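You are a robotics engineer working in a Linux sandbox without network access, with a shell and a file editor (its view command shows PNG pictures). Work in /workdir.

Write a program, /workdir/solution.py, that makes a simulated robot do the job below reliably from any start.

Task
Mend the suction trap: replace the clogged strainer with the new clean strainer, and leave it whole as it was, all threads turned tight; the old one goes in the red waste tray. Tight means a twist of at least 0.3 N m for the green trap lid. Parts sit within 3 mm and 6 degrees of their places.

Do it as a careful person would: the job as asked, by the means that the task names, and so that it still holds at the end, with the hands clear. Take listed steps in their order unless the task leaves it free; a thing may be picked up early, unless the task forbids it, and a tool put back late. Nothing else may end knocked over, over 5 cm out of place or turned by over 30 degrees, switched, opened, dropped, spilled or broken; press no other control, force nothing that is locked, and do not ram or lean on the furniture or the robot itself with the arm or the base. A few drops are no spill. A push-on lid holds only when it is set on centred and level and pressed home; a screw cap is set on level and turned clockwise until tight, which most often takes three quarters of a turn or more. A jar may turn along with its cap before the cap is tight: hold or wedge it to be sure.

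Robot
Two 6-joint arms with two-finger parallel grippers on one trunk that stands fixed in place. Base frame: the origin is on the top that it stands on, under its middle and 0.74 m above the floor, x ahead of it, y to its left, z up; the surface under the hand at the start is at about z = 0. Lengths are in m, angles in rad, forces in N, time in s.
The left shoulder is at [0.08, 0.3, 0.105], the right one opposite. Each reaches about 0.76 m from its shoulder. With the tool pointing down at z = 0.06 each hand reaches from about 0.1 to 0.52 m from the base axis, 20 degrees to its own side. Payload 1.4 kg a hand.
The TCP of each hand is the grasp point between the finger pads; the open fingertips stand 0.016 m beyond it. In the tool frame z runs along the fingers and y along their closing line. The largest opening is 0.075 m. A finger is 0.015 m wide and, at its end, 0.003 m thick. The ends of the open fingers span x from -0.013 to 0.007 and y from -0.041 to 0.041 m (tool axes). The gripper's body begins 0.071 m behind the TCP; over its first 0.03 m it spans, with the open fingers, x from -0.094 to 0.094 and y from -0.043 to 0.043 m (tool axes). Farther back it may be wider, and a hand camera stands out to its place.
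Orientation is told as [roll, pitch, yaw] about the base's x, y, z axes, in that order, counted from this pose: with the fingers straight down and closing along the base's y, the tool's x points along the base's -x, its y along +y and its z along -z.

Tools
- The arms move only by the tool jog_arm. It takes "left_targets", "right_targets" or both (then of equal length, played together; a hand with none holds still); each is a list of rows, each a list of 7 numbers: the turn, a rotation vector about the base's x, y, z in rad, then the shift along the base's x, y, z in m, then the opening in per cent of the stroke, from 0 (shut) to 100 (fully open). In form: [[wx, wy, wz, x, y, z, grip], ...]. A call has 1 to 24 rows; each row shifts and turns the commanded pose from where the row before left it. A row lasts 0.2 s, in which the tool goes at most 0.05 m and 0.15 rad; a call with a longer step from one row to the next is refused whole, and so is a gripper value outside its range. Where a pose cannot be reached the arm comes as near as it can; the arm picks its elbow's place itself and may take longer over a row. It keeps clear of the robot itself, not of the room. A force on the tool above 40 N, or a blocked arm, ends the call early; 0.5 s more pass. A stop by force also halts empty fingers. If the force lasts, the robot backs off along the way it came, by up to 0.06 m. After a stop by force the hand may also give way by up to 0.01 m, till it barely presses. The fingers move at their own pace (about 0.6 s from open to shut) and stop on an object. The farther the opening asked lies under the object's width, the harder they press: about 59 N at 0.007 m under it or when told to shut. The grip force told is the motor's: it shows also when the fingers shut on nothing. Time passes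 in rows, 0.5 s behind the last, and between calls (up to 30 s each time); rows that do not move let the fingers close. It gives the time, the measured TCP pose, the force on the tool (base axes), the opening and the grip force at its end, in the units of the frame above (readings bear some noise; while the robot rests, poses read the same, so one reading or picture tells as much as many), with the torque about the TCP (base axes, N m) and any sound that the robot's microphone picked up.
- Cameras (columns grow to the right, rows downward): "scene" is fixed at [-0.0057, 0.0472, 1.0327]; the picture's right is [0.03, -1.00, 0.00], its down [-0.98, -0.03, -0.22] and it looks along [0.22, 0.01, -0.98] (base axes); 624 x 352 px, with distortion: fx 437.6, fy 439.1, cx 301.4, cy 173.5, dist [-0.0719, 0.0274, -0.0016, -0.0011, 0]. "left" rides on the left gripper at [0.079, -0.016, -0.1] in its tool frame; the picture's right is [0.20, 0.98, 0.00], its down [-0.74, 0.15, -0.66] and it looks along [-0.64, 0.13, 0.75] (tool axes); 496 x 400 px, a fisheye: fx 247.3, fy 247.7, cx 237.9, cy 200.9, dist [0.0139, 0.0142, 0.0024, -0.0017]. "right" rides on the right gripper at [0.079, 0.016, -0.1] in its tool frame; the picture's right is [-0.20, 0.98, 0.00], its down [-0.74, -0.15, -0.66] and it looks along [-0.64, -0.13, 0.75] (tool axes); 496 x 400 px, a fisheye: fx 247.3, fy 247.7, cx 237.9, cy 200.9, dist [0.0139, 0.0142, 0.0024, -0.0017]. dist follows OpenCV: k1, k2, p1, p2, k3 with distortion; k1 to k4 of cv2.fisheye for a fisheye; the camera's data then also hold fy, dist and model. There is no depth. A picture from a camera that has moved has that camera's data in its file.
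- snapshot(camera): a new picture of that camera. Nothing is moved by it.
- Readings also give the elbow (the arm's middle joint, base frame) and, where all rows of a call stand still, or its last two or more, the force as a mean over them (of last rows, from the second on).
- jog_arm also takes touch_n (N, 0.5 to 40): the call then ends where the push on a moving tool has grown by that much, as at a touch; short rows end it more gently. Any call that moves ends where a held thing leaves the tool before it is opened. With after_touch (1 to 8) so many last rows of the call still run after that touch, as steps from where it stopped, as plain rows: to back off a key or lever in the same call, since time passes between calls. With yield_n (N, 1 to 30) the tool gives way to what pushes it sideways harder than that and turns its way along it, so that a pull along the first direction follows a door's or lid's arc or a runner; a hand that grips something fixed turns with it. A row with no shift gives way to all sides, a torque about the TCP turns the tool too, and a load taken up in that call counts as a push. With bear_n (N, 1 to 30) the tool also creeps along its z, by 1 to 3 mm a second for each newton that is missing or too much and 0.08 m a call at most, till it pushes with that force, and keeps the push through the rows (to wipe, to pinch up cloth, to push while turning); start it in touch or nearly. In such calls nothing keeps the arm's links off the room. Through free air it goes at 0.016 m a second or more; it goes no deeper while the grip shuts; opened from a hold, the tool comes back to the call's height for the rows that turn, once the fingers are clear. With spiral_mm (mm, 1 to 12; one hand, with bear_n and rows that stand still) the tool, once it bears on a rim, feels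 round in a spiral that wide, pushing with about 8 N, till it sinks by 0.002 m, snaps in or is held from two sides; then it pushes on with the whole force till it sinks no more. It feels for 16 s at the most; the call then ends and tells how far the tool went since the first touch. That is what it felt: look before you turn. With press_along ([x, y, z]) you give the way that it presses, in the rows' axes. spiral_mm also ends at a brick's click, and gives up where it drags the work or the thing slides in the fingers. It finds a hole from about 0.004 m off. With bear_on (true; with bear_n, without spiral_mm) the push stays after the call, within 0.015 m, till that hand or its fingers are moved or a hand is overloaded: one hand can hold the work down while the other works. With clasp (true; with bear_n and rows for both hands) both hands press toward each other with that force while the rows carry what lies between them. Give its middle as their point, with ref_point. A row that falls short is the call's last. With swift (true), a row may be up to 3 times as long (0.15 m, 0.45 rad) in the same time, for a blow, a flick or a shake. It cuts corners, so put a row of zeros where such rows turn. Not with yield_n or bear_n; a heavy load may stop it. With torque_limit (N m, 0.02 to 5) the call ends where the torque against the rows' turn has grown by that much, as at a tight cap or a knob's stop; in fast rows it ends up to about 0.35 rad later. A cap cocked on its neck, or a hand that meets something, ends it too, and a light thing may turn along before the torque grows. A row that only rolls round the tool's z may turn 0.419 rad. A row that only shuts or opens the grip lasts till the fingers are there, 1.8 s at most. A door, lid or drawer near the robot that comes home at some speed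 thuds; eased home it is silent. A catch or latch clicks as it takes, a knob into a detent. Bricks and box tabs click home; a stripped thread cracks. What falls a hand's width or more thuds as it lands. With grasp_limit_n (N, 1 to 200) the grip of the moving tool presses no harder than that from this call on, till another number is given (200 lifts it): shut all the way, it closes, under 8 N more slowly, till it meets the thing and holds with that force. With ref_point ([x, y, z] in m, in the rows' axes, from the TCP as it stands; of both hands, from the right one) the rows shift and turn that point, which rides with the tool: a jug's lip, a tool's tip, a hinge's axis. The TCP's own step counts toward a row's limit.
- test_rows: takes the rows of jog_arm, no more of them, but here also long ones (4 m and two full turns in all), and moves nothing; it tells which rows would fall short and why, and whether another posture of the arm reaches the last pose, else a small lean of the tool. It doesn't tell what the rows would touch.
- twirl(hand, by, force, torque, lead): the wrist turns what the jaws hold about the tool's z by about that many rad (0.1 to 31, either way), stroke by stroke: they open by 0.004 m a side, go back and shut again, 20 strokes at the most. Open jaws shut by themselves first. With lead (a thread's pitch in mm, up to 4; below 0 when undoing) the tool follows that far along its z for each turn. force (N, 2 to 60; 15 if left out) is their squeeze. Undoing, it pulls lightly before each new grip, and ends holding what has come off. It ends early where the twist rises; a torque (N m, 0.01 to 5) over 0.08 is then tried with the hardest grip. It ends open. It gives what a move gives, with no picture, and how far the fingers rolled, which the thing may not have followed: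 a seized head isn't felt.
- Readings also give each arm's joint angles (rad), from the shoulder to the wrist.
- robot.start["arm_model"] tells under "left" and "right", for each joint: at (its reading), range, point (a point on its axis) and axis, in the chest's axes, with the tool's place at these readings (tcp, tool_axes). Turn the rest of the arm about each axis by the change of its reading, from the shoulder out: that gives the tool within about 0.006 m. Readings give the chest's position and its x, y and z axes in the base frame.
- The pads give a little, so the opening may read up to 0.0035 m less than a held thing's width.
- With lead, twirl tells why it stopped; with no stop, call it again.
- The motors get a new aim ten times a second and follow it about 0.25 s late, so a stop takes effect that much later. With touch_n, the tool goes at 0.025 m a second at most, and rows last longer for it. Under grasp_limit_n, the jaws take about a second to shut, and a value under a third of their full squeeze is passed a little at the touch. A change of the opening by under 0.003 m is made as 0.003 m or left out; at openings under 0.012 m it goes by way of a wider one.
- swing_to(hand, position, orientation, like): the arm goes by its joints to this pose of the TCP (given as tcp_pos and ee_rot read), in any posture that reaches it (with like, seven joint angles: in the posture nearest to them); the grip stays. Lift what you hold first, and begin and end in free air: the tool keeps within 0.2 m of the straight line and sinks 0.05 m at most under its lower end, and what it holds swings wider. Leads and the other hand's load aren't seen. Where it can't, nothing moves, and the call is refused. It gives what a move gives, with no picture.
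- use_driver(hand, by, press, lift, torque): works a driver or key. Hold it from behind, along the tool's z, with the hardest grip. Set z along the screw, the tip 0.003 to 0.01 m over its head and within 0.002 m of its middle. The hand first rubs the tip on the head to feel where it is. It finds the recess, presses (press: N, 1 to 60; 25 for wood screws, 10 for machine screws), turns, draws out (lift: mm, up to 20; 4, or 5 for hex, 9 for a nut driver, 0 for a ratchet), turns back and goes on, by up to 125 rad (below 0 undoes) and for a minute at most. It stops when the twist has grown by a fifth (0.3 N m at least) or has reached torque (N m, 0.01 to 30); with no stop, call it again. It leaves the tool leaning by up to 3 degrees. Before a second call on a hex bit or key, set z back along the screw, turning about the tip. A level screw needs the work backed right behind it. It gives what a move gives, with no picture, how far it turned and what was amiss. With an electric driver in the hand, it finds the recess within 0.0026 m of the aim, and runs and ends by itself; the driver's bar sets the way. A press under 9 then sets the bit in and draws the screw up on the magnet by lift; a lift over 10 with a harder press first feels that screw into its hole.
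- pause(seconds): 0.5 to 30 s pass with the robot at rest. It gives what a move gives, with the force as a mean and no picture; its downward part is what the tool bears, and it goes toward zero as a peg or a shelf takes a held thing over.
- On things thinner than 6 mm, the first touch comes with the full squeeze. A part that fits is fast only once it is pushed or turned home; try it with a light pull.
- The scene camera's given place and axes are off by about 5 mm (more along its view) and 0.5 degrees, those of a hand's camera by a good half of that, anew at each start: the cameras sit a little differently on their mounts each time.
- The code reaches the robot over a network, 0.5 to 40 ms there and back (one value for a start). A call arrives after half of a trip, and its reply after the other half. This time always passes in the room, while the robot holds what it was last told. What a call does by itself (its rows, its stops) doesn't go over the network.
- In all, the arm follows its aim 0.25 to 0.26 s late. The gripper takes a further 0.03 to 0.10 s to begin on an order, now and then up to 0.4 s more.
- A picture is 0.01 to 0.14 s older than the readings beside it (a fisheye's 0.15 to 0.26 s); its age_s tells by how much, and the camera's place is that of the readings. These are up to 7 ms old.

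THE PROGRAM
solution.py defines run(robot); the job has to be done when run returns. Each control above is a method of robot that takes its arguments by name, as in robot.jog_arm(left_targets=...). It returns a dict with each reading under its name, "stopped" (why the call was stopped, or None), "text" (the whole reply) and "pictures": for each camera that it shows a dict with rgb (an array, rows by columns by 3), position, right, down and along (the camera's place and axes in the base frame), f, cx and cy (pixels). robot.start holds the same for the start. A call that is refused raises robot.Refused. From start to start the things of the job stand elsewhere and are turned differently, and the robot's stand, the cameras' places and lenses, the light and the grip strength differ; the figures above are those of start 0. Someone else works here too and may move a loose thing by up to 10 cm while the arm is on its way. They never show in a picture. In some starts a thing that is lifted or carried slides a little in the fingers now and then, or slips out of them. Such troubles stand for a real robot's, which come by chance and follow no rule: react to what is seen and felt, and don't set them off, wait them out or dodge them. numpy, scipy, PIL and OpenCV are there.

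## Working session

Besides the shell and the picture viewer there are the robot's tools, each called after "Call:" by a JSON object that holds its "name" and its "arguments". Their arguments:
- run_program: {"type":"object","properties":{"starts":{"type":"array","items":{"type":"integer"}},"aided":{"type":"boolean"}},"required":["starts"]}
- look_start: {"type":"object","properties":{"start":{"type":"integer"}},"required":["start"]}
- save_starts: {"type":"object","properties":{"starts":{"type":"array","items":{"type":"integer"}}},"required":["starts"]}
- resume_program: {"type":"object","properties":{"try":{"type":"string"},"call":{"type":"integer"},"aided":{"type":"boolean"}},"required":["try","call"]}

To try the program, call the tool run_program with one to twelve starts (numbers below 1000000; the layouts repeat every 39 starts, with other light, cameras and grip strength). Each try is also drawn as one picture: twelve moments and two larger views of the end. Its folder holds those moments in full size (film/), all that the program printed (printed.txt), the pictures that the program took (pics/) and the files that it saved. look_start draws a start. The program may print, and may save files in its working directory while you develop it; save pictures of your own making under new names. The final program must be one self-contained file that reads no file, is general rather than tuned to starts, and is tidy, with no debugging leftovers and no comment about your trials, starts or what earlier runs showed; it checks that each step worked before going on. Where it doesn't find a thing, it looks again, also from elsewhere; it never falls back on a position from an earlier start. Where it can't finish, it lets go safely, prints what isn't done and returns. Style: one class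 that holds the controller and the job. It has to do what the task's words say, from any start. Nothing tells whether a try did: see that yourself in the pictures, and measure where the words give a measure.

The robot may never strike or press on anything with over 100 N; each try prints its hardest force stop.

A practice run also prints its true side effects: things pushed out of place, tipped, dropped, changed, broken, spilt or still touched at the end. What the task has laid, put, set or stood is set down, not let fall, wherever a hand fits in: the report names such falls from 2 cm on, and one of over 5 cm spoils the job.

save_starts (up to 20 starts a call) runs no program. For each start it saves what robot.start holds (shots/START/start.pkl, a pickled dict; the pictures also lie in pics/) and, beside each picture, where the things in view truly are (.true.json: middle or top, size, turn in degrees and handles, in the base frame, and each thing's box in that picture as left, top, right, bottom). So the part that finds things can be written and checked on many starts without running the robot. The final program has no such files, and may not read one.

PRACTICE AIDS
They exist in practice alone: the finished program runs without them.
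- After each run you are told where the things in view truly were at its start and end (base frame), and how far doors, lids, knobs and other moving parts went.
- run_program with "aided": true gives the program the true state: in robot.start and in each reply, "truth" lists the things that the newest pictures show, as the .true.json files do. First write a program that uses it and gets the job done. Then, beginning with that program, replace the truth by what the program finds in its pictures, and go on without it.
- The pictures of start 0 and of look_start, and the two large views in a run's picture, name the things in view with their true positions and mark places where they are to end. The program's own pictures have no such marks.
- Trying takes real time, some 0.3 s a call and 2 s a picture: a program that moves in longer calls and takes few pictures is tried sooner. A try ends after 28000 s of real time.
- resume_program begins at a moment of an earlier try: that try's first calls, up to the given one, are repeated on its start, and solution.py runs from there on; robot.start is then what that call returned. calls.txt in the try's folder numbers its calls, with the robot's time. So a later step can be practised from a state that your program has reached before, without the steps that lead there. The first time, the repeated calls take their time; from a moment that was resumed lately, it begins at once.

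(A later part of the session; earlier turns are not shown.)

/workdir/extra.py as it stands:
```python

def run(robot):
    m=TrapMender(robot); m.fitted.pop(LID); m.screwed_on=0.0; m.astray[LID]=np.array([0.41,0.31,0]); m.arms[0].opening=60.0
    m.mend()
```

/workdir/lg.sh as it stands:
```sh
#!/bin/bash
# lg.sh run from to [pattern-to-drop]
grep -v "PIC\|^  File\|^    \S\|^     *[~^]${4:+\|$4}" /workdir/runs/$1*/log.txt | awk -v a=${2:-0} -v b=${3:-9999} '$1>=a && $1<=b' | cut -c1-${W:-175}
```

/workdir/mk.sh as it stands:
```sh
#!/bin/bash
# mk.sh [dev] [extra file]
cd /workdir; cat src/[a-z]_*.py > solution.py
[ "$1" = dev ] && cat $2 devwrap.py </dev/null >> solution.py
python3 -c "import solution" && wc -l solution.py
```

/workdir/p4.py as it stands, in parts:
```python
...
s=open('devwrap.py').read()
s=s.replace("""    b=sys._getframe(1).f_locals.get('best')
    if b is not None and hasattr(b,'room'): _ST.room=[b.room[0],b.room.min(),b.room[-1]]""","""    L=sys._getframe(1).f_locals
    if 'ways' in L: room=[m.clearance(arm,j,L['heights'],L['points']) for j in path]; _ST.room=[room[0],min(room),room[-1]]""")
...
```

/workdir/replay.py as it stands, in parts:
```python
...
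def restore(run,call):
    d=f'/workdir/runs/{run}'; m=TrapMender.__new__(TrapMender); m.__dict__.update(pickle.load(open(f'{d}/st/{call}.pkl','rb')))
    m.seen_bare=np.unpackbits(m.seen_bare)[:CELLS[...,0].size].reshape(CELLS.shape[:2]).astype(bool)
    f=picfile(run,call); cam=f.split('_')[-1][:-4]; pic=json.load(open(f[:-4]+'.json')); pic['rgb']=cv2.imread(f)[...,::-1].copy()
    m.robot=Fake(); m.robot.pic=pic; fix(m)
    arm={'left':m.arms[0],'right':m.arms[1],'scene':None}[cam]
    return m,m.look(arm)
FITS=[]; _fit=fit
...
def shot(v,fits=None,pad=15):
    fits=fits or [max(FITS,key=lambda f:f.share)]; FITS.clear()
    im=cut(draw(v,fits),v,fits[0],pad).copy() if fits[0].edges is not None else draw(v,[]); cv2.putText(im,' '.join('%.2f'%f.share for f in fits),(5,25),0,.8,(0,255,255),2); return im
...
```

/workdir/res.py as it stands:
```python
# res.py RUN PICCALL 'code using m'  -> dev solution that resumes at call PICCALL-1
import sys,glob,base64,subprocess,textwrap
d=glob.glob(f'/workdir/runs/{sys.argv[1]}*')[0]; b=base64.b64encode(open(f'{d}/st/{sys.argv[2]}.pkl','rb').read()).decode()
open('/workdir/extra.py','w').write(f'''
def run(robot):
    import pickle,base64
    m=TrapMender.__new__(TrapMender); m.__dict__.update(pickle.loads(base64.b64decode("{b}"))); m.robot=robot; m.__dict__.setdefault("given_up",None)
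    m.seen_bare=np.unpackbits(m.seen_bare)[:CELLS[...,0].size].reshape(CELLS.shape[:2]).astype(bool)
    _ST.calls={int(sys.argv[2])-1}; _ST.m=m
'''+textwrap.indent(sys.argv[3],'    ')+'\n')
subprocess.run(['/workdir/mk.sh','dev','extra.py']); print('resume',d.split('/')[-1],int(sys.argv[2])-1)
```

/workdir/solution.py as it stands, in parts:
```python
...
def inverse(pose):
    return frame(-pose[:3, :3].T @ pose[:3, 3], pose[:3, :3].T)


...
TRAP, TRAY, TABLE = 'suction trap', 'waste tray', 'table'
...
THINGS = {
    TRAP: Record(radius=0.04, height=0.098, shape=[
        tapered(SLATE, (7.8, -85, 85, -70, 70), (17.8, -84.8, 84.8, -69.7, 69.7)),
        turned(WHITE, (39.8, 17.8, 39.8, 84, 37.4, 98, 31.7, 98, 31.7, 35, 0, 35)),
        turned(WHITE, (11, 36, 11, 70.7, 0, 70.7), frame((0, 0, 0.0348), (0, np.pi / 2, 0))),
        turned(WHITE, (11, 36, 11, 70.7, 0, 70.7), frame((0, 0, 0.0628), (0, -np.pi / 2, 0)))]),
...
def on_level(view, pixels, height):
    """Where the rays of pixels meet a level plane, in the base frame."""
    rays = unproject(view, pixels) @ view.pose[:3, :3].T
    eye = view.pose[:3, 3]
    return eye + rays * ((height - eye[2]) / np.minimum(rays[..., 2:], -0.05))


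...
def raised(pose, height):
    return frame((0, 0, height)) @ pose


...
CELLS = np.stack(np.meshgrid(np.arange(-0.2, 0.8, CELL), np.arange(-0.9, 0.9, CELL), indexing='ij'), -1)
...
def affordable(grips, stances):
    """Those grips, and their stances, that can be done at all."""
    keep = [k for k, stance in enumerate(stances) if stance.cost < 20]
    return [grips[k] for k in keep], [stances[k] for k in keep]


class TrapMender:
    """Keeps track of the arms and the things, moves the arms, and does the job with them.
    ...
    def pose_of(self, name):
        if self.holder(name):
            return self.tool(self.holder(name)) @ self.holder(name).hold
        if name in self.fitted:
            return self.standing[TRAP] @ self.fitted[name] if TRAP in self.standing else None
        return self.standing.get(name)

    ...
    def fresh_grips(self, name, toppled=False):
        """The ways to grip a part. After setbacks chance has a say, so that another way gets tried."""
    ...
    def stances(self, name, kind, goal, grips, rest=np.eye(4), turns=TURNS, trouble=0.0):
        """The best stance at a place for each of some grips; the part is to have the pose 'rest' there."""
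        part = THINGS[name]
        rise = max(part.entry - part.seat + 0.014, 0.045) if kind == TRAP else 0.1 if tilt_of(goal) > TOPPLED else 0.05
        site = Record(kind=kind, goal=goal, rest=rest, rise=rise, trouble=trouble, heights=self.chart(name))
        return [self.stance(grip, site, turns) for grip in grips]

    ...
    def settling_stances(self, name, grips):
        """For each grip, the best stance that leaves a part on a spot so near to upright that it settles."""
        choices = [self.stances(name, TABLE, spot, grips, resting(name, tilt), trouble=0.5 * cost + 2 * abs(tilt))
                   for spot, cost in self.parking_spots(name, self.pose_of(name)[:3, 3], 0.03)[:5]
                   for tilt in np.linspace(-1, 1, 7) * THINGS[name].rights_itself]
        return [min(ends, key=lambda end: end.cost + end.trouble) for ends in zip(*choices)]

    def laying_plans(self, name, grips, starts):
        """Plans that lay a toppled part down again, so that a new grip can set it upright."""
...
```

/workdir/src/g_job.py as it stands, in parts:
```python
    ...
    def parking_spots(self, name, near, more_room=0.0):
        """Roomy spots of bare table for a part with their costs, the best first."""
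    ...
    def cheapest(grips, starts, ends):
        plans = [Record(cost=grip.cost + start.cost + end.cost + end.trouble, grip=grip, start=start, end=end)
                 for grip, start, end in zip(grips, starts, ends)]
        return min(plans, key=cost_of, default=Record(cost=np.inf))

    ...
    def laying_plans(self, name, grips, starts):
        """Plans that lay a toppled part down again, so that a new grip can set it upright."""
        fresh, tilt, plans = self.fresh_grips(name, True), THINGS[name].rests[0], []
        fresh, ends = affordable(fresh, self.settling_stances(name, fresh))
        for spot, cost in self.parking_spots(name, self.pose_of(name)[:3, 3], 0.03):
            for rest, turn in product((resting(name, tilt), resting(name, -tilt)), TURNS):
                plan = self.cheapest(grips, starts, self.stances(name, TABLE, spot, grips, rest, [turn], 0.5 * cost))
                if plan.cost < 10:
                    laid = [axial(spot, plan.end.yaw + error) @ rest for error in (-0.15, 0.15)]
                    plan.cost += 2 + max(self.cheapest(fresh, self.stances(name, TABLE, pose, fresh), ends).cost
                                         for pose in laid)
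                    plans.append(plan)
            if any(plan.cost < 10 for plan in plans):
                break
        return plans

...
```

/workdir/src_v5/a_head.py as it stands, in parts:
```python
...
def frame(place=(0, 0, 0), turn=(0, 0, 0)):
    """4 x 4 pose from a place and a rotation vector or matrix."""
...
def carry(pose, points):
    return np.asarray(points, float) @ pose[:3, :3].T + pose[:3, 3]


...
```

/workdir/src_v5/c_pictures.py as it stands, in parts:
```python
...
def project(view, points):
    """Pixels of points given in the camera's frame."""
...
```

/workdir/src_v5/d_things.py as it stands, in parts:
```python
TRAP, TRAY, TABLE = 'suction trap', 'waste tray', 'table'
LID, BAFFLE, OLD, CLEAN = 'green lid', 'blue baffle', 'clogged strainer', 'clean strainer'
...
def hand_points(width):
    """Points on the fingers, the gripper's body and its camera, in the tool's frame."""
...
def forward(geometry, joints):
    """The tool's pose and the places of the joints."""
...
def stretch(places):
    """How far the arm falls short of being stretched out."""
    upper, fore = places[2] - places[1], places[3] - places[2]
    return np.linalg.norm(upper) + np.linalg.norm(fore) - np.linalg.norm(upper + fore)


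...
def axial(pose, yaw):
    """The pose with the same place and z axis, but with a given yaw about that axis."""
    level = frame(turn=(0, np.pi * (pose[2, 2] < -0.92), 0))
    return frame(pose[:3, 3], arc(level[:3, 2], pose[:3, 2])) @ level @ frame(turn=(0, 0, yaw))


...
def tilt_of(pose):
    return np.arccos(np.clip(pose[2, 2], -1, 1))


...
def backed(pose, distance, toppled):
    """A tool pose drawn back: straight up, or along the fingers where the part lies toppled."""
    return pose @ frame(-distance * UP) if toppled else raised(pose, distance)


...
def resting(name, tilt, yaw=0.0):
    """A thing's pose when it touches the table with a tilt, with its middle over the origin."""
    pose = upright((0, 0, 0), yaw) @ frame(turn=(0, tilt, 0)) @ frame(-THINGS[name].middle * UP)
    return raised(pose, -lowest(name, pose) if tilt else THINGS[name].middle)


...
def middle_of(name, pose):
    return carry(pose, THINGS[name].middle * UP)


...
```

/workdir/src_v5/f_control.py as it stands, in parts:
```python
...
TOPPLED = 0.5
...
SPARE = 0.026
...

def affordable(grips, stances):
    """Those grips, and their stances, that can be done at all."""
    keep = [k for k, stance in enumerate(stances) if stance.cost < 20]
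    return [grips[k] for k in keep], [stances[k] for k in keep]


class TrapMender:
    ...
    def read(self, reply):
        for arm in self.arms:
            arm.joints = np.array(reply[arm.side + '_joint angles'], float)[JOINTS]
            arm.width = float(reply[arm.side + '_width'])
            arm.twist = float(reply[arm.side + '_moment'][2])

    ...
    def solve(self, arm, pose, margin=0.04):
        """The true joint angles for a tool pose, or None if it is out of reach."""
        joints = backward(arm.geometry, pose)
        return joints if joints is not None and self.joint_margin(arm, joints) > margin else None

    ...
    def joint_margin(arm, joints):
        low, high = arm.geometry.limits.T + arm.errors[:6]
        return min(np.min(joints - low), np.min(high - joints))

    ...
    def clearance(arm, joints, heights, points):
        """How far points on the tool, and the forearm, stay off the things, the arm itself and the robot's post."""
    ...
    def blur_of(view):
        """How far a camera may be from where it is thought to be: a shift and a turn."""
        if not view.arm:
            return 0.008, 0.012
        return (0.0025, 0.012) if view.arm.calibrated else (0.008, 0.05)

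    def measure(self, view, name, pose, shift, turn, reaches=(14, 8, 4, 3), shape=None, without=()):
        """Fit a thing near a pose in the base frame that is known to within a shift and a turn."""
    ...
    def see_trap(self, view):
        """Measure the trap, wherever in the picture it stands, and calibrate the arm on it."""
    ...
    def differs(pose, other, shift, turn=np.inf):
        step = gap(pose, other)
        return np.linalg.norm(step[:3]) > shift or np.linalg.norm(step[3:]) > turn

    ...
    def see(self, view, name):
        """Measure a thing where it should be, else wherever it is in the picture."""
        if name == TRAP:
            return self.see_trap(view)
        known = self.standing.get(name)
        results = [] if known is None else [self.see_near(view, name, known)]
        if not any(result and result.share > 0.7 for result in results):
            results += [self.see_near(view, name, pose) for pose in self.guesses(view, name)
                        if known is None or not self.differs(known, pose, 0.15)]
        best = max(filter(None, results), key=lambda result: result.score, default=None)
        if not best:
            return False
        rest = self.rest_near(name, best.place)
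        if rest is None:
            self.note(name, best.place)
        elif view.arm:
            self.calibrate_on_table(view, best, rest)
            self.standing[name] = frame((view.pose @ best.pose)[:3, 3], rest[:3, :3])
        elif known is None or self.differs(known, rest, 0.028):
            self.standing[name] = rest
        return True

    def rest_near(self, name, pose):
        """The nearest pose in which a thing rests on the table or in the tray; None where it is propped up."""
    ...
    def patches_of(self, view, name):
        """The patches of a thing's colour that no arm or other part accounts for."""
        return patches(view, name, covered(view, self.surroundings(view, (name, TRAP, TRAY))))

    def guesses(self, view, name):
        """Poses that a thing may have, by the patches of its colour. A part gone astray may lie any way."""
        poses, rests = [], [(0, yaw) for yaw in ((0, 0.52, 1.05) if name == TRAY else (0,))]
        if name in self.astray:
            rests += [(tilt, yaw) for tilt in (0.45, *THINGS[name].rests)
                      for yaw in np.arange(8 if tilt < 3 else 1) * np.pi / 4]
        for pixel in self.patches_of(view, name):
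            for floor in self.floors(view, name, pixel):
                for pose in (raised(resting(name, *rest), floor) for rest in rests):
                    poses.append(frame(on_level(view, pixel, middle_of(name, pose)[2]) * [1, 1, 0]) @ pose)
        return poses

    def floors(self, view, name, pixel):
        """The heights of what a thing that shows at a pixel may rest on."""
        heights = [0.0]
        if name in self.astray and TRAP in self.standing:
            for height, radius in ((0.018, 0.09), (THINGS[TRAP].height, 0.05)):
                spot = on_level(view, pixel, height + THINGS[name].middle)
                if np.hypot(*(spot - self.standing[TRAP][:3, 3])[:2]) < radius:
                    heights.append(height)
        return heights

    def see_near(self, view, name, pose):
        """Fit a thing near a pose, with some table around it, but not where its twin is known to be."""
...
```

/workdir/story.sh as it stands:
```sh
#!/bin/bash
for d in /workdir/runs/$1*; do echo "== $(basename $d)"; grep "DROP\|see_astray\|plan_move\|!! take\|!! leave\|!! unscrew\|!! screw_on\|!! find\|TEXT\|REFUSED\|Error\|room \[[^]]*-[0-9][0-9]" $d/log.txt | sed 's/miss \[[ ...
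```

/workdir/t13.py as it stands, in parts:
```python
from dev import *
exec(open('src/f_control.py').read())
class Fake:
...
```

Call:
{"name": "resume_program", "arguments": {"try": "036_start3914", "call": 98, "aided": true}}

```text
start 3914: the program ran to its end; ended at 188 s after 0 calls; force stops 0; side effects: none; picture: runs/038_start3914/film.png
truly, at the start (base frame, m): suction trap middle [0.404, 0.321, 0.049], turned -70.0 degrees; clean strainer middle [0.366, 0.512, 0.04], turned 120.0 degrees; green trap lid middle [0.404, 0.321, 0.107], turned -70.0 degrees; red waste tray top [0.22, 0.09, 0.004], turned -95.0 degrees; large steel cassette middle [0.31, -0.36, 0.018], turned -90.0 degrees; large cassette lid middle [0.437, -0.36, 0.125], turned to 112.0 degrees (shut 0.0, open 112.0); blue mirror middle [0.327, -0.137, 0.019], turned -90.0 degrees; black spatula middle [0.295, -0.136, 0.019], turned -90.0 degrees; purple burnisher middle [0.263, -0.132, 0.019], turned -90.0 degrees; green plugger middle [0.359, -0.132, 0.019], turned -90.0 degrees; instrument rest middle [0.31, -0.118, 0.01], turned -90.0 degrees; red scaler middle [0.231, -0.132, 0.019], turned -90.0 degrees; yellow probe middle [0.391, -0.132, 0.019], turned -90.0 degrees; red waste tray middle [0.22, 0.09, 0.014], turned -95.0 degrees; leaflet middle [0.63, 0.428, 0.133], turned -94.0 degrees; leaflet middle [0.624, -0.03, 0.133], turned -90.0 degrees
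truly, at the end (base frame, m): suction trap middle [0.404, 0.321, 0.049], turned -70.0 degrees; clean strainer middle [0.366, 0.512, 0.04], turned 120.0 degrees; blue baffle middle [0.404, 0.321, 0.102], turned -70.0 degrees; green trap lid middle [0.497, 0.345, 0.022], turned 0.0 degrees; clogged strainer middle [0.404, 0.321, 0.075], turned -70.0 degrees; red waste tray top [0.22, 0.09, 0.004], turned -95.0 degrees; large steel cassette middle [0.31, -0.36, 0.018], turned -90.0 degrees; large cassette lid middle [0.437, -0.36, 0.125], turned to 112.0 degrees (shut 0.0, open 112.0); blue mirror middle [0.327, -0.137, 0.019], turned -90.0 degrees; black spatula middle [0.295, -0.136, 0.019], turned -90.0 degrees; purple burnisher middle [0.263, -0.132, 0.019], turned -90.0 degrees; green plugger middle [0.359, -0.132, 0.019], turned -90.0 degrees; instrument rest middle [0.31, -0.118, 0.01], turned -90.0 degrees; red scaler middle [0.231, -0.132, 0.019], turned -90.0 degrees; yellow probe middle [0.391, -0.132, 0.019], turned -90.0 degrees; leaflet middle [0.624, -0.03, 0.133], turned -90.0 degrees
truly, parts that move: large cassette lid turns from 0 (shut) to 112 (open) degrees: 112 at the start, 112 to 112 on the way, 112 at the end
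n __init__
    self.arms = [self.new_arm(side) for side in ('left', 'right')]
                 ~~~~~~~~~~~~^^^^^^
  File "solution.py", line 686, in new_arm
    mount=inverse(read) @ camera_pose(start['pictures'][side]),
                                      ~~~~~~~~~~~~~~~~~^^^^^^
KeyError: 'left'

calls 0 pics 0 clock 0 cpu 0
```

```bash
cd /workdir && python3 res.py 037 96 'm.read(robot.start); a=m.arms[0]; m.lose(LID); a.load=None; a.opening=60.0; a.in_step=False; a.command=forward(a.nominal,a.joints)[0]; m.setbacks=1
m.mend()'
```

```text
1963 solution.py
resume 037_start3914 95
```

Call:
{"name": "resume_program", "arguments": {"try": "036_start3914", "call": 94, "aided": true}}

```text
start 3914: the program ran to its end; ended at 397 s after 108 calls; force stops 0; side effects: none; picture: runs/039_start3914/film.png
truly, at the start (base frame, m): suction trap middle [0.404, 0.321, 0.049], turned -70.0 degrees; clean strainer middle [0.366, 0.512, 0.04], turned 120.0 degrees; green trap lid middle [0.404, 0.321, 0.107], turned -70.0 degrees; red waste tray top [0.22, 0.09, 0.004], turned -95.0 degrees; large steel cassette middle [0.31, -0.36, 0.018], turned -90.0 degrees; large cassette lid middle [0.437, -0.36, 0.125], turned to 112.0 degrees (shut 0.0, open 112.0); blue mirror middle [0.327, -0.137, 0.019], turned -90.0 degrees; black spatula middle [0.295, -0.136, 0.019], turned -90.0 degrees; purple burnisher middle [0.263, -0.132, 0.019], turned -90.0 degrees; green plugger middle [0.359, -0.132, 0.019], turned -90.0 degrees; instrument rest middle [0.31, -0.118, 0.01], turned -90.0 degrees; red scaler middle [0.231, -0.132, 0.019], turned -90.0 degrees; yellow probe middle [0.391, -0.132, 0.019], turned -90.0 degrees; red waste tray middle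 [0.22, 0.09, 0.014], turned -95.0 degrees; leaflet middle [0.63, 0.428, 0.133], turned -94.0 degrees; leaflet middle [0.624, -0.03, 0.133], turned -90.0 degrees
truly, at the end (base frame, m): suction trap middle [0.404, 0.321, 0.049], turned -70.0 degrees; clean strainer middle [0.405, 0.321, 0.075], turned 89.0 degrees; blue baffle middle [0.406, 0.321, 0.102], turned -64.0 degrees; green trap lid middle [0.497, 0.345, 0.022], turned 0.0 degrees; clogged strainer middle [0.218, 0.09, 0.044], turned -125.0 degrees; red waste tray top [0.22, 0.09, 0.004], turned -95.0 degrees; large steel cassette middle [0.31, -0.36, 0.018], turned -90.0 degrees; large cassette lid middle [0.437, -0.36, 0.125], turned to 112.0 degrees (shut 0.0, open 112.0); blue mirror middle [0.327, -0.137, 0.019], turned -90.0 degrees; black spatula middle [0.295, -0.136, 0.019], turned -90.0 degrees; purple burnisher middle [0.263, -0.132, 0.019], turned -90.0 degrees; green plugger middle [0.359, -0.132, 0.019], turned -90.0 degrees; instrument rest middle [0.31, -0.118, 0.01], turned -90.0 degrees; red scaler middle [0.231, -0.132, 0.019], turned -90.0 degrees; yellow probe middle [0.391, -0.132, 0.019], turned -90.0 degrees; red waste tray middle [0.22, 0.09, 0.014], turned -95.0 degrees
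truly, parts that move: large cassette lid turns from 0 (shut) to 112 (open) degrees: 112 at the start, 112 to 112 on the way, 112 at the end
Setback: the green lid is elsewhere than planned.
Setback: there is no way to bring the green lid to the suction trap.
Setback: there is no way to bring the green lid to the suction trap.
Setback: there is no way to bring the green lid to the suction trap.
Setback: there is no way to bring the green lid to the suction trap.
Setback: there is no way to bring the green lid to the suction trap.
Setback: there is no way to bring the green lid to the suction trap.
Setback: there is no way to bring the green lid to the suction trap.
Not done: the green lid is not in its place in the suction trap.
Not done: the lid is not turned tight.
calls 203 pics 28 clock 397.2 cpu 207
```

```bash
cd /workdir && ./story.sh 039 180 400 | head -12; ls runs/039_start3914/st | sort -n | tail -4; sed -n 1,62p src/d_things.py; cat > t46.py <<'E'
import pickle,sys,glob,time,numpy as np, solution as S
from solution import *
import types
class U(pickle.Unpickler):
    def find_class(s,mod,n): return getattr(S,n) if mod in('<run_path>','__main__') else super().find_class(mod,n)
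def load(f):
    m=TrapMender.__new__(TrapMender); m.__dict__.update(U(open(f,'rb')).load())
    m.seen_bare=np.unpackbits(m.seen_bare)[:CELLS[...,0].size].reshape(CELLS.shape[:2]).astype(bool); return m
if __name__=='__main__':
    f=sorted(glob.glob('runs/039_start3914/st/*.pkl'),key=lambda p:int(p.split('/')[-1][:-4]))[-1]
    m=load(f); p=m.pose_of(LID); print(np.round(p,3))
    g=m.fresh_grips(LID,True); st=m.stances(LID,TABLE,p,g); en=m.settling_stances(LID,g)
    for a,b,c in zip(g,st,en): print(a.arm.side,a.width,np.round(inverse(a.hold)[:3,3],3),round(np.degrees(np.arctan2(-a.hold[0,2],-a.hold[2,2]))),round(b.cost,1),round(b.yaw,2),'end',round(c.cost,1))
    g,st=affordable(g,st); t=time.time(); pl=m.laying_plans(LID,g,st); print(time.time()-t,sorted(round(x.cost,1) for x in pl)[:5])
E
python3 t46.py
```

```text
== 039_start3914
185  P w 0.022 lean 12 rest 0 cost 0.00 suction trap [407 322 85]
198  P w 0.006 lean 155 rest 132 cost 20.29 table [265 500 0]
201  !! take the green lid is elsewhere than planned
187.pkl
197.pkl
198.pkl
201.pkl


TRAP, TRAY, TABLE = 'suction trap', 'waste tray', 'table'
LID, BAFFLE, OLD, CLEAN = 'green lid', 'blue baffle', 'clogged strainer', 'clean strainer'
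PARTS = (OLD, CLEAN, BAFFLE, LID)
THREAD_LEAD = 0.004 / (2 * np.pi)
THREAD_ANGLE = 3 * np.pi
TRAY_FLOOR = 0.004


def strainer(colours, wall):
    """A strainer: a basket with the given wall and floor, and a stem in its middle."""
    return Record(shape=[turned(colours, (0, 0, 29.3, 0, *wall, 7.1, 73, 4.9, 79, 0, 79))], colour=YELLOW,
                  radius=0.03, height=0.079, middle=0.035, handle=0.014, grip=0.069, squeeze=25,
                  seat=0.035, mouths=(0.098,), entry=0.098, rests=(1.57, 2.27), rights_itself=0.45,
                  pinches=((0.014, 0, 0.066, (-45, -30, 15, 30, 45, 60, 75, 90)),
                           (0.06, 0, 0.035, (-130, -100, -70, 70, 100, 130))))


# Sizes in m. A part is gripped by a handle of that width with the TCP at the height 'grip' over its
# foot. In the trap its foot rests at the height 'seat'; close fits begin at the heights 'mouths', and
# it is clear of all above 'entry'. On a table it can also rest with the tilts 'rests'; from a tilt up
# to 'rights_itself' it settles upright. Toppled, it is taken by one of its 'pinches': the width, the
# TCP's distance from the axis and its height, and the leans of the fingers in degrees.
THINGS = {
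    TRAP: Record(radius=0.04, height=0.098, shape=[
        tapered(SLATE, (7.8, -85, 85, -70, 70), (17.8, -84.8, 84.8, -69.7, 69.7)),
        turned(WHITE, (39.8, 17.8, 39.8, 84, 37.4, 98, 31.7, 98, 31.7, 35, 0, 35)),
        turned(WHITE, (11, 36, 11, 70.7, 0, 70.7), frame((0, 0, 0.0348), (0, np.pi / 2, 0))),
        turned(WHITE, (11, 36, 11, 70.7, 0, 70.7), frame((0, 0, 0.0628), (0, -np.pi / 2, 0)))]),
    TRAY: Record(colour=RED, radius=0.065, height=0.028, middle=0.016, shape=[
        tapered(RED, (0, -57, 57, -57, 57), (4, -57, 57, -57, 57))] + [
        tapered(RED, (0, 53, 57, -57, 57), (28, 56, 60, -59, 59), frame(turn=(0, 0, k * np.pi / 2)))
        for k in range(4)]),
    LID: Record(shape=[turned(GREEN, (0, 37, 13.3, 37, 13.3, 14.3, 38.3, 14.3, 38.3, 2, 43.8, 2,
                                      43.8, 18.8, 21.9, 18.8, 21.9, 43, 0, 43))],
                colour=GREEN, radius=0.044, height=0.043, middle=0.018, handle=0.044, grip=0.040, squeeze=40,
                seat=0.085, mouths=(0.106, 0.098), entry=0.119, rests=(2.3, 3.14), rights_itself=0.85,
                pinches=((0.044, 0, 0.032, (75, 88)), (0.044, 0, 0.039, (-30, 15, 45)),
                         (0.006, 0.041, -0.004, (155, 180, 195, 210, 228)))),
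    BAFFLE: Record(shape=[turned(BLUE, (7.5, 0.6, 30.1, 0.6, 30.1, 3.3, 11.1, 3.3, 11.1, 34, 7.5, 34, 7.5, 0.6))],
                   colour=BLUE, radius=0.03, height=0.034, middle=0.006, handle=0.022, grip=0.024, squeeze=25,
                   seat=0.085, mouths=(0.114, 0.098), entry=0.114, rests=(2.11, 3.14), rights_itself=0.95,
                   pinches=((0.022, 0, 0.022, (-30, 15, 45, 75)),
                            (0.06, 0, 0.002, (-160, -125, -100, -80, 80, 100, 125, 160, 180)))),
    OLD: strainer((YELLOW, YELLOW, MESH, YELLOW, YELLOW, YELLOW, MESH, YELLOW, YELLOW, YELLOW),
                  (30, 7.5, 30, 41.5, 30, 49.4, 26.7, 49.4, 26.7, 36, 7.1, 36)),
    CLEAN: strainer(YELLOW, (30, 49.2, 26.7, 49.2, 26.7, 3, 7.1, 3)),
}

FINGER_SECTIONS = ((16, -4.7, 5.6, 0, 2.9), (8.4, -11.6, 5.3, 0, 4.4), (-11, -28.8, 6.2, 0.7, 7.1),
                   (-52.6, -65.6, 5.8, 3.2, 24.5))


def loose_seat(name):
    """The height of a part's foot when it is set into the trap; the lid then rests on the top of its thread."""
    return THINGS[name].seat + THREAD_ANGLE * THREAD_LEAD * (name == LID)


def gripper_shape(width):
    """Both fingers at an opening, and a block for all that lies behind them, in the tool's frame."""
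    half = 500 * width
[[-0.653 -0.312  0.69   0.488]
 [-0.154  0.947  0.282  0.343]
 [-0.742  0.078 -0.666  0.045]
 [ 0.     0.     0.     1.   ]]
left 0.044 [-0.     0.     0.032] 75 inf 0.11 end 0.0
left 0.044 [-0.     0.     0.032] 88 inf 0.11 end 0.1
left 0.044 [0.    0.    0.039] -30 inf 0.11 end 0.2
left 0.044 [-0.     0.     0.039] 15 inf 0.11 end 0.0
left 0.044 [-0.     0.     0.039] 45 inf 0.11 end 0.0
left 0.006 [ 0.     0.041 -0.004] 155 7.7 1.68 end inf
left 0.006 [ 0.    -0.041 -0.004] 155 10.1 0.37 end inf
left 0.006 [-0.     0.041 -0.004] 180 13.4 2.2 end inf
left 0.006 [-0.    -0.041 -0.004] 180 12.7 -0.16 end inf
left 0.006 [-0.     0.041 -0.004] -165 12.1 2.2 end inf
left 0.006 [-0.    -0.041 -0.004] -165 14.3 -0.94 end inf
left 0.006 [-0.     0.041 -0.004] -150 12.3 2.46 end inf
left 0.006 [-0.    -0.041 -0.004] -150 12.6 -0.68 end inf
left 0.006 [ 0.     0.041 -0.004] -132 12.6 2.2 end 17.5
left 0.006 [ 0.    -0.041 -0.004] -132 25.8 -0.42 end 22.0
right 0.044 [-0.     0.     0.032] 75 inf 0.98 end 0.0
right 0.044 [-0.     0.     0.032] 88 inf 0.98 end 0.1
right 0.044 [0.    0.    0.039] -30 inf 0.98 end 0.6
right 0.044 [-0.     0.     0.039] 15 inf 0.98 end 0.0
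right 0.044 [-0.     0.     0.039] 45 inf 0.98 end 0.0
right 0.006 [ 0.     0.041 -0.004] 155 inf 0.98 end inf
right 0.006 [ 0.    -0.041 -0.004] 155 inf 0.98 end inf
right 0.006 [-0.     0.041 -0.004] 180 inf 0.98 end inf
right 0.006 [-0.    -0.041 -0.004] 180 inf 0.98 end inf
right 0.006 [-0.     0.041 -0.004] -165 inf 0.98 end inf
right 0.006 [-0.    -0.041 -0.004] -165 inf 0.98 end inf
right 0.006 [-0.     0.041 -0.004] -150 inf 0.98 end inf
right 0.006 [-0.    -0.041 -0.004] -150 inf 0.98 end inf
right 0.006 [ 0.     0.041 -0.004] -132 44.1 -0.85 end inf
right 0.006 [ 0.    -0.041 -0.004] -132 31.5 -0.33 end inf
36.85319972038269 [np.float64(20.3), np.float64(20.6), np.float64(20.7), np.float64(21.1), np.float64(23.3)]
```

```bash
cd /workdir && ./lg.sh 039 196 204 | cut -c1-170 | head; cat > t47.py <<'E'
from t46 import *
m=load('runs/039_start3914/st/201.pkl'); p=m.pose_of(LID)
def parts(g,s):
    out=[]
    pts=hand_points(g.width+SPARE); body=pts[pts[:,2]<-0.02]
    for pose in (backed(s.pose,s.rise,tilt_of(s.goal)>TOPPLED),s.pose):
        j=m.solve(g.arm,pose,0.05)
        out.append(f'room {1000*m.clearance(g.arm,j,s.heights,body):.0f} marg {m.joint_margin(g.arm,j):.2f} str {stretch(forward(g.arm.geometry,j)[1]):.3f}')
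    return f'{s.cost:.1f} ytilt {s.pose[2,1]:.2f} at {np.round(s.pose[:3,3],3)} z {np.round(s.pose[:3,2],2)} '+' | '.join(out)
g=m.fresh_grips(LID,True); g,st=affordable(g,m.stances(LID,TABLE,p,g))
for a,b in list(zip(g,st))[:5]: print(parts(a,b))
for pl in sorted(m.laying_plans(LID,g,st),key=cost_of)[:4]: print(round(pl.cost,1),round(pl.grip.cost,1),round(pl.start.cost,1),round(pl.end.trouble,1),parts(pl.grip,pl.end))
fresh=m.fresh_grips(LID,True); fresh,ends=affordable(fresh,m.settling_stances(LID,fresh))
for spot,cost in m.parking_spots(LID,p[:3,3],0.03):
    print(np.round(spot[:2,3],3),round(cost,1),' '.join('%.0f'%min(99,m.cheapest(fresh,m.stances(LID,TABLE,axial(spot,y)@resting(LID,2.3),fresh),ends).cost) for y in np.arange(12)*np.pi/6))
E
python3 t47.py
```

```text
 197  323.4   see_trap True 0.99/0.84/0.78 at [406 322 0] tilt 0.0 err [1.9 1.0 0.0] ttilt 0 yaw -69.5/-70.0
 197  323.4   see_fitted blue baffle True 0.91/0.88/0.92 at [406 322 88] tilt 1.1 err [-0.5 0.8 2.8] ttilt 0 rel [-2.5 -0.2 2.8] in [0.1 -0.2 87.8]
 198  323.4 see waste tray True 0.92/0.91/0.74 at [221 89 1] tilt 0.0
 198  323.4 see clogged strainer True 0.58/0.75/0.99 0.61/0.73/1.00 (2) at [219 88 6] tilt 0.0 err [1.0 -1.9 1.3] ttilt 0 rel [-0.9 -3.0 1.3]
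 198  323.4 move green lid suction trap
 198  323.4  plan_move left w 0.006 lean 155 rest 132 cost 20.29 table [265 500 0]
 198  323.4  take green lid 
 200  360.6   travel left to [466 302 147] miss [-0.9 0.4 0.3 12.0 1.5 2.9] room [34.1 17.5 40.6]
 201  360.6   see green lid True 0.75/0.84/0.61 at [479 339 45] tilt 119.7 err [-0.8 2.0 12.6] ttilt 180 rel [-2.7 1.0 12.6]
 201  360.6   !! take the green lid is elsewhere than planned
7.7 ytilt 0.72 at [0.505 0.362 0.077] z [ 0.4   0.6  -0.69] room 80 marg 0.51 str 0.091 | room -14 marg 0.82 str 0.110
10.1 ytilt -0.02 at [0.502 0.304 0.049] z [ 0.37  0.14 -0.92] room 64 marg 0.44 str 0.077 | room -39 marg 0.74 str 0.095
13.4 ytilt 0.72 at [0.514 0.343 0.078] z [ 0.69  0.28 -0.67] room 29 marg 0.78 str 0.215 | room -38 marg 0.68 str 0.200
12.7 ytilt -0.39 at [0.512 0.315 0.064] z [ 0.69  0.28 -0.67] room 24 marg 0.96 str 0.207 | room -43 marg 1.03 str 0.192
12.1 ytilt 0.72 at [0.514 0.343 0.078] z [ 0.72  0.02 -0.69] room 32 marg 0.60 str 0.229 | room -32 marg 0.59 str 0.212
20.3 1.0 7.7 0.5 0.5 ytilt 0.00 at [0.247 0.46  0.048] z [-0.27  0.29 -0.92] room 82 marg 0.21 str 0.177 | room 32 marg 0.24 str 0.210
20.6 1.0 7.7 0.6 0.5 ytilt 0.00 at [0.208 0.429 0.048] z [-0.28  0.28 -0.92] room 108 marg 0.17 str 0.209 | room 65 marg 0.20 str 0.246
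20.7 1.0 7.7 0.6 0.6 ytilt 0.00 at [0.252 0.505 0.048] z [ 0.2  -0.34 -0.92] room 133 marg 0.12 str 0.143 | room 83 marg 0.17 str 0.173
21.1 1.0 7.7 0.7 0.5 ytilt 0.00 at [0.22  0.464 0.048] z [ 0.26 -0.3  -0.92] room 133 marg 0.20 str 0.188 | room 83 marg 0.38 str 0.222
[0.415 0.55 ] 0.9 40 42 24 23 18 4 99 99 99 21 22 16
[0.365 0.535] 0.9 33 40 24 22 17 3 99 99 50 22 21 22
[0.315 0.52 ] 1.0 27 99 24 22 16 3 12 99 42 21 22 22
[0.42  0.095] 1.0 24 22 22 22 41 23 33 7 6 22 8 24
[0.265 0.5  ] 1.1 43 99 99 22 14 2 4 19 13 5 12 21
[0.225 0.47 ] 1.2 99 99 99 22 14 2 2 12 12 2 6 21
[0.275 0.55 ] 1.2 23 99 28 23 21 4 3 99 99 4 7 16
[0.225 0.53 ] 1.3 23 99 99 24 22 3 3 22 38 3 3 13
[0.2   0.425] 1.3 99 99 99 22 8 3 3 21 14 2 4 12
[0.425 0.045] 1.3 24 22 16 4 27 12 48 10 20 14 7 22
[0.185 0.5  ] 1.4 22 99 99 99 21 16 3 21 21 3 2 6
[0.45 0.14] 1.4 25 23 22 22 23 22 99 3 3 22 8 35
```

```bash
cd /workdir && grep "see_astray\|see green" runs/039_start3914/log.txt | cut -c1-160 | head -5; python3 - <<'E'
import glob,re
good=[];bad=[]
for f in sorted(glob.glob('runs/*/log.txt')):
    if int(f[5:8])<20: continue
    for l in open(f):
        m=re.search(r' see (green lid|blue baffle|\w+ strainer) True (.*?) at .* tilt ([\d.]+) err .* ttilt (\d+)',l)
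        if m and (int(m[4])>25 or float(m[3])>25):
            sh=max(float(x.split('/')[0]) for x in m[2].split() if '/' in x)
            (good if abs(float(m[3])-int(m[4]))<15 else bad).append((sh,'(' in m[2],m[1][:7],f[5:8],l.split()[0]))
print('good single',sorted(g[0] for g in good if not g[1])); print('good multi',sorted(g[0] for g in good if g[1])); print('bad',bad)
E
cat replay.py | head -30; grep -n "score" src/c_pictures.py src/d_things.py
```

```text
  98  182.6  see green lid False x (22) -
  98  182.6  see_astray green lid False  -
 102  192.2  see green lid True 0.66/0.63/0.82 0.82/0.95/0.91 (40) at [488 343 45] tilt 131.8 err [6.1 3.9 9.0] ttilt 180 rel [4.4 2.2 9.0]
 102  192.2  see_astray green lid True  at [488 343 45] tilt 131.8 err [6.1 3.9 9.0] ttilt 180 rel [4.4 2.2 9.0]
 201  360.6   see green lid True 0.75/0.84/0.61 at [479 339 45] tilt 119.7 err [-0.8 2.0 12.6] ttilt 180 rel [-2.7 1.0 12.6]
good single [0.72, 0.72, 0.74, 0.74, 0.75, 0.75, 0.75, 0.75, 0.76, 0.76, 0.77, 0.77, 0.77, 0.77, 0.78, 0.78, 0.78, 0.79, 0.79, 0.8, 0.8, 0.8, 0.8, 0.81, 0.81, 0.81, 0.81, 0.81, 0.82, 0.82, 0.82, 0.83, 0.83, 0.84, 0.84, 0.85, 0.85, 0.85, 0.86, 0.86, 0.86, 0.86, 0.87, 0.88, 0.88, 0.88, 0.88, 0.89, 0.89, 0.89, 0.89, 0.89, 0.9, 0.9, 0.9, 0.9, 0.9, 0.9, 0.9, 0.91, 0.91, 0.92, 0.92, 0.92, 0.92, 0.92, 0.92, 0.92, 0.93, 0.93, 0.93, 0.93, 0.93, 0.93, 0.93, 0.93, 0.93, 0.93, 0.94, 0.94, 0.94, 0.94, 0.94, 0.94, 0.94, 0.95, 0.95, 0.95, 0.95, 0.95, 0.95, 0.96, 0.96, 0.96, 0.96, 0.96, 0.97, 0.98, 0.98, 0.98, 0.99, 0.99, 0.99, 1.0]
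good multi [0.58, 0.59, 0.6, 0.6, 0.61, 0.62, 0.63, 0.64, 0.65, 0.65, 0.66, 0.66, 0.67, 0.67, 0.67, 0.68, 0.68, 0.71, 0.83, 0.88, 0.89, 0.9, 0.9, 0.9, 0.92, 0.92, 0.92, 0.92, 0.92, 0.92, 0.92, 0.93, 0.94, 0.94, 0.94, 0.94, 0.95, 0.95, 0.95, 0.96, 0.96, 0.97, 0.97, 0.98, 0.98, 0.98]
bad [(0.58, True, 'clogged', '027', '151'), (0.63, True, 'clogged', '027', '158'), (0.72, True, 'clogged', '027', '178'), (0.59, True, 'clogged', '027', '187'), (0.76, True, 'clogged', '027', '202'), (0.69, True, 'clogged', '027', '210'), (0.93, True, 'blue ba', '031', '113'), (0.84, False, 'blue ba', '031', '172'), (0.82, True, 'green l', '039', '102'), (0.75, False, 'green l', '039', '201')]
from dev import *
for f in sorted(glob.glob('/workdir/src/[f-z]_*.py')): pass
exec(''.join(open(f).read() for f in sorted(glob.glob('/workdir/src/[f-z]_*.py'))))
import os
class Fake:
    Refused=KeyError
    def snapshot(s,camera): return {'pictures':{camera:s.pic}}
def picfile(run,call):
    d=f'/workdir/runs/{run}'; calls=sorted(int(os.path.basename(x)[:-4]) for x in glob.glob(d+'/st/*.pkl'))
    pics=sorted(glob.glob(d+'/pics/*.png'),key=lambda x:int(os.path.basename(x).split('_')[0]))
    return pics[len(pics)-len(calls):][calls.index(call)]
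def fix(m):
    for a in m.arms:
        if not hasattr(a,"nominal"): a.nominal=a.geometry; a.home=a.joints; m.base_shift=lambda *a:np.zeros(3)
    m.__dict__.setdefault("scene_shift",np.zeros(3)); m.__dict__.setdefault("given_up",None)
def restore(run,call):
    d=f'/workdir/runs/{run}'; m=TrapMender.__new__(TrapMender); m.__dict__.update(pickle.load(open(f'{d}/st/{call}.pkl','rb')))
    m.seen_bare=np.unpackbits(m.seen_bare)[:CELLS[...,0].size].reshape(CELLS.shape[:2]).astype(bool)
    f=picfile(run,call); cam=f.split('_')[-1][:-4]; pic=json.load(open(f[:-4]+'.json')); pic['rgb']=cv2.imread(f)[...,::-1].copy()
    m.robot=Fake(); m.robot.pic=pic; fix(m)
    arm={'left':m.arms[0],'right':m.arms[1],'scene':None}[cam]
    return m,m.look(arm)
FITS=[]; _fit=fit
def fit(*a,**k):
    r=_fit(*a,**k); FITS.append(r); return r
def shot(v,fits=None,pad=15):
    fits=fits or [max(FITS,key=lambda f:f.share)]; FITS.clear()
    im=cut(draw(v,fits),v,fits[0],pad).copy() if fits[0].edges is not None else draw(v,[]); cv2.putText(im,' '.join('%.2f'%f.share for f in fits),(5,25),0,.8,(0,255,255),2); return im
import dev; dev.fit=fit
src/d_things.py:126:    result.score = result.share * result.region.match
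src/d_things.py:162:    def score(image, points):
src/d_things.py:166:    top = score(maps[2], ring)
src/d_things.py:172:    scores = np.array([top * score(maps[0], carry(t, plate)) * score(maps[1], carry(t, outside)) for t in turns])
src/d_things.py:174:    while len(guesses) < 3 and scores.max() > 0.1:
src/d_things.py:175:        turn, spot = np.unravel_index(scores.argmax(), scores.shape)
src/d_things.py:177:        scores[:, np.linalg.norm(spots - spots[spot], axis=1) < 0.04] = 0
```

```bash
cd /workdir && cat > t48.py <<'E'
from replay import *
ims=[]
for call in (102,201):
    m,v=restore('039_start3914',call); m.see_trap(v); FITS.clear()
    shift,turn=m.blur_of(v)
    true=frame((0.498,0.346,0))@resting(LID,3.14)
    L=[('true',true)]+[('g',p) for p in m.guesses(v,LID) if tilt_of(p)>3]
    for tag,p in L:
        r=m.measure(v,LID,p,(0.012,0.012,shift+0.005),(0.15,0.15,0.3),(20,12,6,4,3))
        print(call,tag,np.round(p[:3,3],3),r and f'{r.share:.2f} match {r.region.match:.2f} sight {r.region.sight:.2f} bare {r.region.bare:.2f} tilt {np.degrees(tilt_of(r.place)):.0f} {np.round(r.place[:3,3],3)}')
        if tag=='true': ims.append(shot(v))
        FITS.clear()
    m.see(v,LID); ims.append(shot(v))
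cv2.imwrite('chk_lid.png',np.hstack([cv2.resize(i,(400,400)) for i in ims]))
E
python3 t48.py; sed -n 95,150p src/d_things.py
```

```text
102 true [0.498 0.346 0.043] 0.94 match 0.98 sight 0.96 bare 0.34 tilt 179 [0.498 0.347 0.048]
def covered(view, scene):
    """Mask of the pixels that the shapes of a scene cover."""
    pixels = np.stack(np.meshgrid(*(np.arange(1.5, n, 4) for n in view.size)), -1)
    colour = cast(scene, unproject(view, pixels).reshape(-1, 3))[1].reshape(pixels.shape[:2])
    mask = cv2.resize((colour != NOTHING).astype(np.uint8), tuple(view.size), interpolation=cv2.INTER_NEAREST)
    return cv2.dilate(mask, np.ones((5, 5))) > 0


def agreement(view, shape, pose, others):
    """How much of a shape is in sight, how well its colours match, and how much table lies around it."""
    pixels = project(view, carry(pose, contours(shape, inverse(pose)[:3, 3], 0.01)[0]))
    low, high = pixels.min(0), pixels.max(0)
    grid = np.stack(np.meshgrid(*np.linspace(low - 0.2 * (high - low), high + 0.2 * (high - low), 40).T), -1)
    grid = grid.reshape(-1, 2)
    rays = unproject(view, grid)
    depth, colour, _ = cast([(shape, pose)], rays)
    other_depth, other_colour, _ = cast(others, rays)
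    own, shown = colour != NOTHING, in_picture(view, grid, 1)
    seen = own & shown & (depth < other_depth) & (other_colour != FINGER)
    match = sum(sample(view.match[c], grid[seen & (colour == c)]).sum() for c in set(colour[seen]))
    around = ~own & shown & (other_colour == NOTHING)
    return Record(sight=seen.sum() / max(own.sum(), 1), match=match / max(seen.sum(), 1),
                  bare=sample(view.bare, grid[around]).mean() if around.sum() > 30 else 1.0)


def examine(view, shape, pose, doubt, others, reaches=(14, 8, 4, 3)):
    """Fit a shape from a guess; the result is None unless outline and colours bear it out."""
    result = fit(view, shape, pose, doubt, others, reaches)
    if result.share < 0.45 or result.count < 14:
        return None
    result.region = agreement(view, shape, result.pose, others)
    result.score = result.share * result.region.match
    return result if result.region.match > 0.5 else None


def on_level(view, pixels, height):
    """Where the rays of pixels meet a level plane, in the base frame."""
    rays = unproject(view, pixels) @ view.pose[:3, :3].T
    eye = view.pose[:3, 3]
    return eye + rays * ((height - eye[2]) / np.minimum(rays[..., 2:], -0.05))


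def patches(view, name, hidden):
    """Middle pixels of the patches that have a thing's colour and could have its size."""
    thing = THINGS[name]
    mask = ((view.match[thing.colour] > 0.5) & ~hidden).astype(np.uint8)
    bridge = np.ones((int(0.008 * view.focal[0] / view.pose[2, 3]) * 2 + 1,) * 2)
    _, _, stats, middles = cv2.connectedComponentsWithStats(cv2.morphologyEx(mask, cv2.MORPH_CLOSE, bridge))
    spots = on_level(view, middles, thing.middle)
    full = np.pi * (thing.radius * view.focal[0] / np.linalg.norm(spots - view.pose[:3, 3], axis=1)) ** 2
    ratio = stats[:, cv2.CC_STAT_AREA] / full
    likely = (ratio > 0.2) & (ratio < 4) & (full > 120) & (spots[:, 0] > -0.1) & (np.hypot(*spots[:, :2].T) < 0.9)
    return [middles[k] for k in np.argsort(np.abs(np.log(ratio))) if k and likely[k]][:6]


def trap_guesses(view, hidden):Traceback (most recent call last):
  File "/workdir/t48.py", line 11, in <module>
    if tag=='true': ims.append(shot(v))
                               ~~~~^^^
  File "/workdir/replay.py", line 28, in shot
    im=cut(draw(v,fits),v,fits[0],pad).copy() if fits[0].edges is not None else draw(v,[]); cv2.putText(im,' '.join('%.2f'%f.share for f in fits),(5,25),0,.8,(0,255,255),2); return im
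                                                 ^^^^^^^^^^^^^
AttributeError: 'types.SimpleNamespace' object has no attribute 'edges'
```

View /workdir/chk_lid.png

```text
The path /workdir/chk_lid.png does not exist. Please provide a valid path.
```

```bash
cd /workdir && sed -i '/ims.append/d;/imwrite/d' t48.py && cat >> t48.py <<'E'
    print(m.patches_of(v,LID), project(v,carry(inverse(v.pose),middle_of(LID,true))))
E
python3 t48.py; grep -n "def resting" -A8 src/d_things.py;  grep -n "def middle_of" -A4 src/d_things.py
```

```text
102 true [0.498 0.346 0.043] 0.94 match 0.98 sight 0.96 bare 0.34 tilt 179 [0.498 0.347 0.048]
102 g [0.531 0.335 0.043] None
102 g [0.672 0.492 0.043] 0.66 match 0.63 sight 0.82 bare 0.09 tilt 174 [0.679 0.48  0.042]
[array([245.76  ,  83.0545]), array([318.5823, 188.682 ])] [266.8251  57.4733]
201 true [0.498 0.346 0.043] 0.92 match 0.95 sight 0.65 bare 0.32 tilt 179 [0.498 0.348 0.048]
201 g [0.55  0.339 0.043] None
[array([202.0912, 141.771 ])] [182.5009 104.7373]
286:def resting(name, tilt, yaw=0.0):
287-    """A thing's pose when it touches the table with a tilt, with its middle over the origin."""
288-    pose = upright((0, 0, 0), yaw) @ frame(turn=(0, tilt, 0)) @ frame(-THINGS[name].middle * UP)
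289-    return raised(pose, -lowest(name, pose) if tilt else THINGS[name].middle)
290-
291-
292-def lowest(name, pose):
293-    return carry(pose, part_points(name))[:, 2].min() if name in PARTS else pose[2, 3]
294-
296:def middle_of(name, pose):
297-    return carry(pose, THINGS[name].middle * UP)
298-
299-
300-def distance_to_segment(points, start, end):
```

```bash
cd /workdir && cat > t49.py <<'E'
from replay import *
import re,sys,time
from multiprocessing import Pool
cases=[]
for f in sorted(glob.glob('runs/*/log.txt')):
    if int(f[5:8])<20: continue
    seen=set()
    for l in open(f):
        g=re.search(r' see (green lid|blue baffle|\w+ strainer) True .* err .* ttilt (\d+)',l)
        if g and (k:=(f.split('/')[1],int(l.split()[0]),g[1],int(g[2]))) not in seen:
            seen.add(k)
            try:
                if g[1] in pickle.load(open(f'runs/{k[0]}/st/{k[1]}.pkl','rb'))['astray']: cases.append(k)
            except Exception as e: pass
def one(k):
    try:
        m,v=restore(k[0],k[1])
        if k[2] not in m.standing: m.see_trap(v)
        t=time.process_time(); ok=m.see(v,k[2]); FITS.clear()
        return k,(round(np.degrees(tilt_of(m.pose_of(k[2])))) if ok else None),time.process_time()-t
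    except Exception as e: return k,'E',0
if __name__=='__main__':
    R=Pool(os.cpu_count()).map(one,cases)
    print(len(R),'errors',sum(r[1]=='E' for r in R),'cpu mean %.1f max %.1f'%(np.mean([r[2] for r in R]),max(r[2] for r in R)))
    for k,t,_ in R:
        if t!='E' and (t is None or abs(t-k[3])>10): print(k,t)
E
export OMP_NUM_THREADS=1 OPENBLAS_NUM_THREADS=1; nproc; echo OLD; time python3 t49.py
python3 - <<'E'
p='src/f_control.py'; s=open(p).read()
old=s[s.index("        if not any(result and result.share > 0.7 for result in results):"):s.index("        rest = self.rest_near(name, best.place)")]
s=s.replace("""        results = [] if known is None else [self.see_near(view, name, known)]
"""+old,"""        best = None if known is None else self.see_near(view, name, known)
        if not best or best.share <= 0.7:
            poses = [pose for pixel in self.patches_of(view, name) for pose in self.guesses(view, name, pixel)
                     if known is None or not self.differs(known, pose, 0.15)]
            best = best_fit([best] + [self.see_near(view, name, pose) for pose in poses])
        if not best:
            return False
        if name in self.astray and best.share < 0.88:
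            poses = self.guesses(view, name, project(view, middle_of(name, best.pose)))
            other = best_fit([self.see_near(view, name, pose) for pose in poses])
            if other and other.score > best.score + 0.07:
                best = other
""")
old=s[s.index("    def guesses(self, view, name):"):s.index("    def floors(self")]
s=s.replace(old,'''    def guesses(self, view, name, pixel):
        """Poses that a thing may have whose middle shows at a pixel. A part gone astray may lie any way."""
        rests = [(0, yaw) for yaw in ((0, 0.52, 1.05) if name == TRAY else (0,))]
        if name in self.astray:
            rests += [(tilt, yaw) for tilt in (0.45, *THINGS[name].rests)
                      for yaw in np.arange(8 if tilt < 3 else 1) * np.pi / 4]
        poses = [raised(resting(name, *rest), floor) for floor in self.floors(view, name, pixel) for rest in rests]
        return [frame(on_level(view, pixel, middle_of(name, pose)[2]) * [1, 1, 0]) @ pose for pose in poses]

''')
s=s.replace("best = max(filter(None, results), key=lambda result: result.score, default=None)","best = best_fit(results)")
s=s.replace('''def affordable(grips''','''def best_fit(results):
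    return max(filter(None, results), key=lambda result: result.score, default=None)


def affordable(grips''',1)
open(p,'w').write(s)
p='src/g_job.py'; s=open(p).read()
s=s.replace("""                if plan.cost < 10:
                    laid""","""                if plan.end.cost < 8:
                    laid""").replace("if any(plan.cost < 10 for plan in plans):","if any(plan.cost < plan.start.cost + 9 for plan in plans):")
open(p,'w').write(s)
E
./mk.sh && python3 arity.py solution.py | grep -v ^star; echo NEW; time python3 t49.py
```

```text
1
OLD
204 errors 195 cpu mean 0.0 max 2.3
('039_start3914', 102, 'green lid', 180) 132
('039_start3914', 201, 'green lid', 180) 120
1843 solution.py
UNDEF top k
unused def run
unused def __init__
checked 696 bad 0 other attrs ['Refused', 'as_euler', 'as_matrix', 'as_rotvec', 'from_euler', 'from_matrix', 'jog_arm', 'mend', 'snapshot', 'swing_to', 'uniform']
NEW
204 errors 195 cpu mean 0.1 max 3.3
real	0m7.592s
user	0m7.320s
sys	0m0.203s

real	0m18.311s
user	0m18.212s
sys	0m0.144s
```

```bash
cd /workdir && export OMP_NUM_THREADS=1; python3 - <<'E' 2>&1 | tail -12
from t49 import *
import collections,traceback
c=collections.Counter()
for k in cases:
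    try: restore(k[0],k[1])
    except Exception as e: c[(k[0][:3],type(e).__name__,str(e)[:50])]+=1
print(c)
E
ls runs/031_*/pics | head -5; du -sh runs; df -h /workdir | tail -1
```

```text
Counter({('027', 'IndexError', 'list index out of range'): 101, ('023', 'IndexError', 'list index out of range'): 31, ('029', 'IndexError', 'list index out of range'): 28, ('031', 'IndexError', 'list index out of range'): 15, ('022', 'IndexError', 'list index out of range'): 10, ('030', 'IndexError', 'list index out of range'): 10})
985M	runs
/dev/vda        252G  2.5G   79G   4% /ls: cannot access 'runs/031_*/pics': No such file or directory
```

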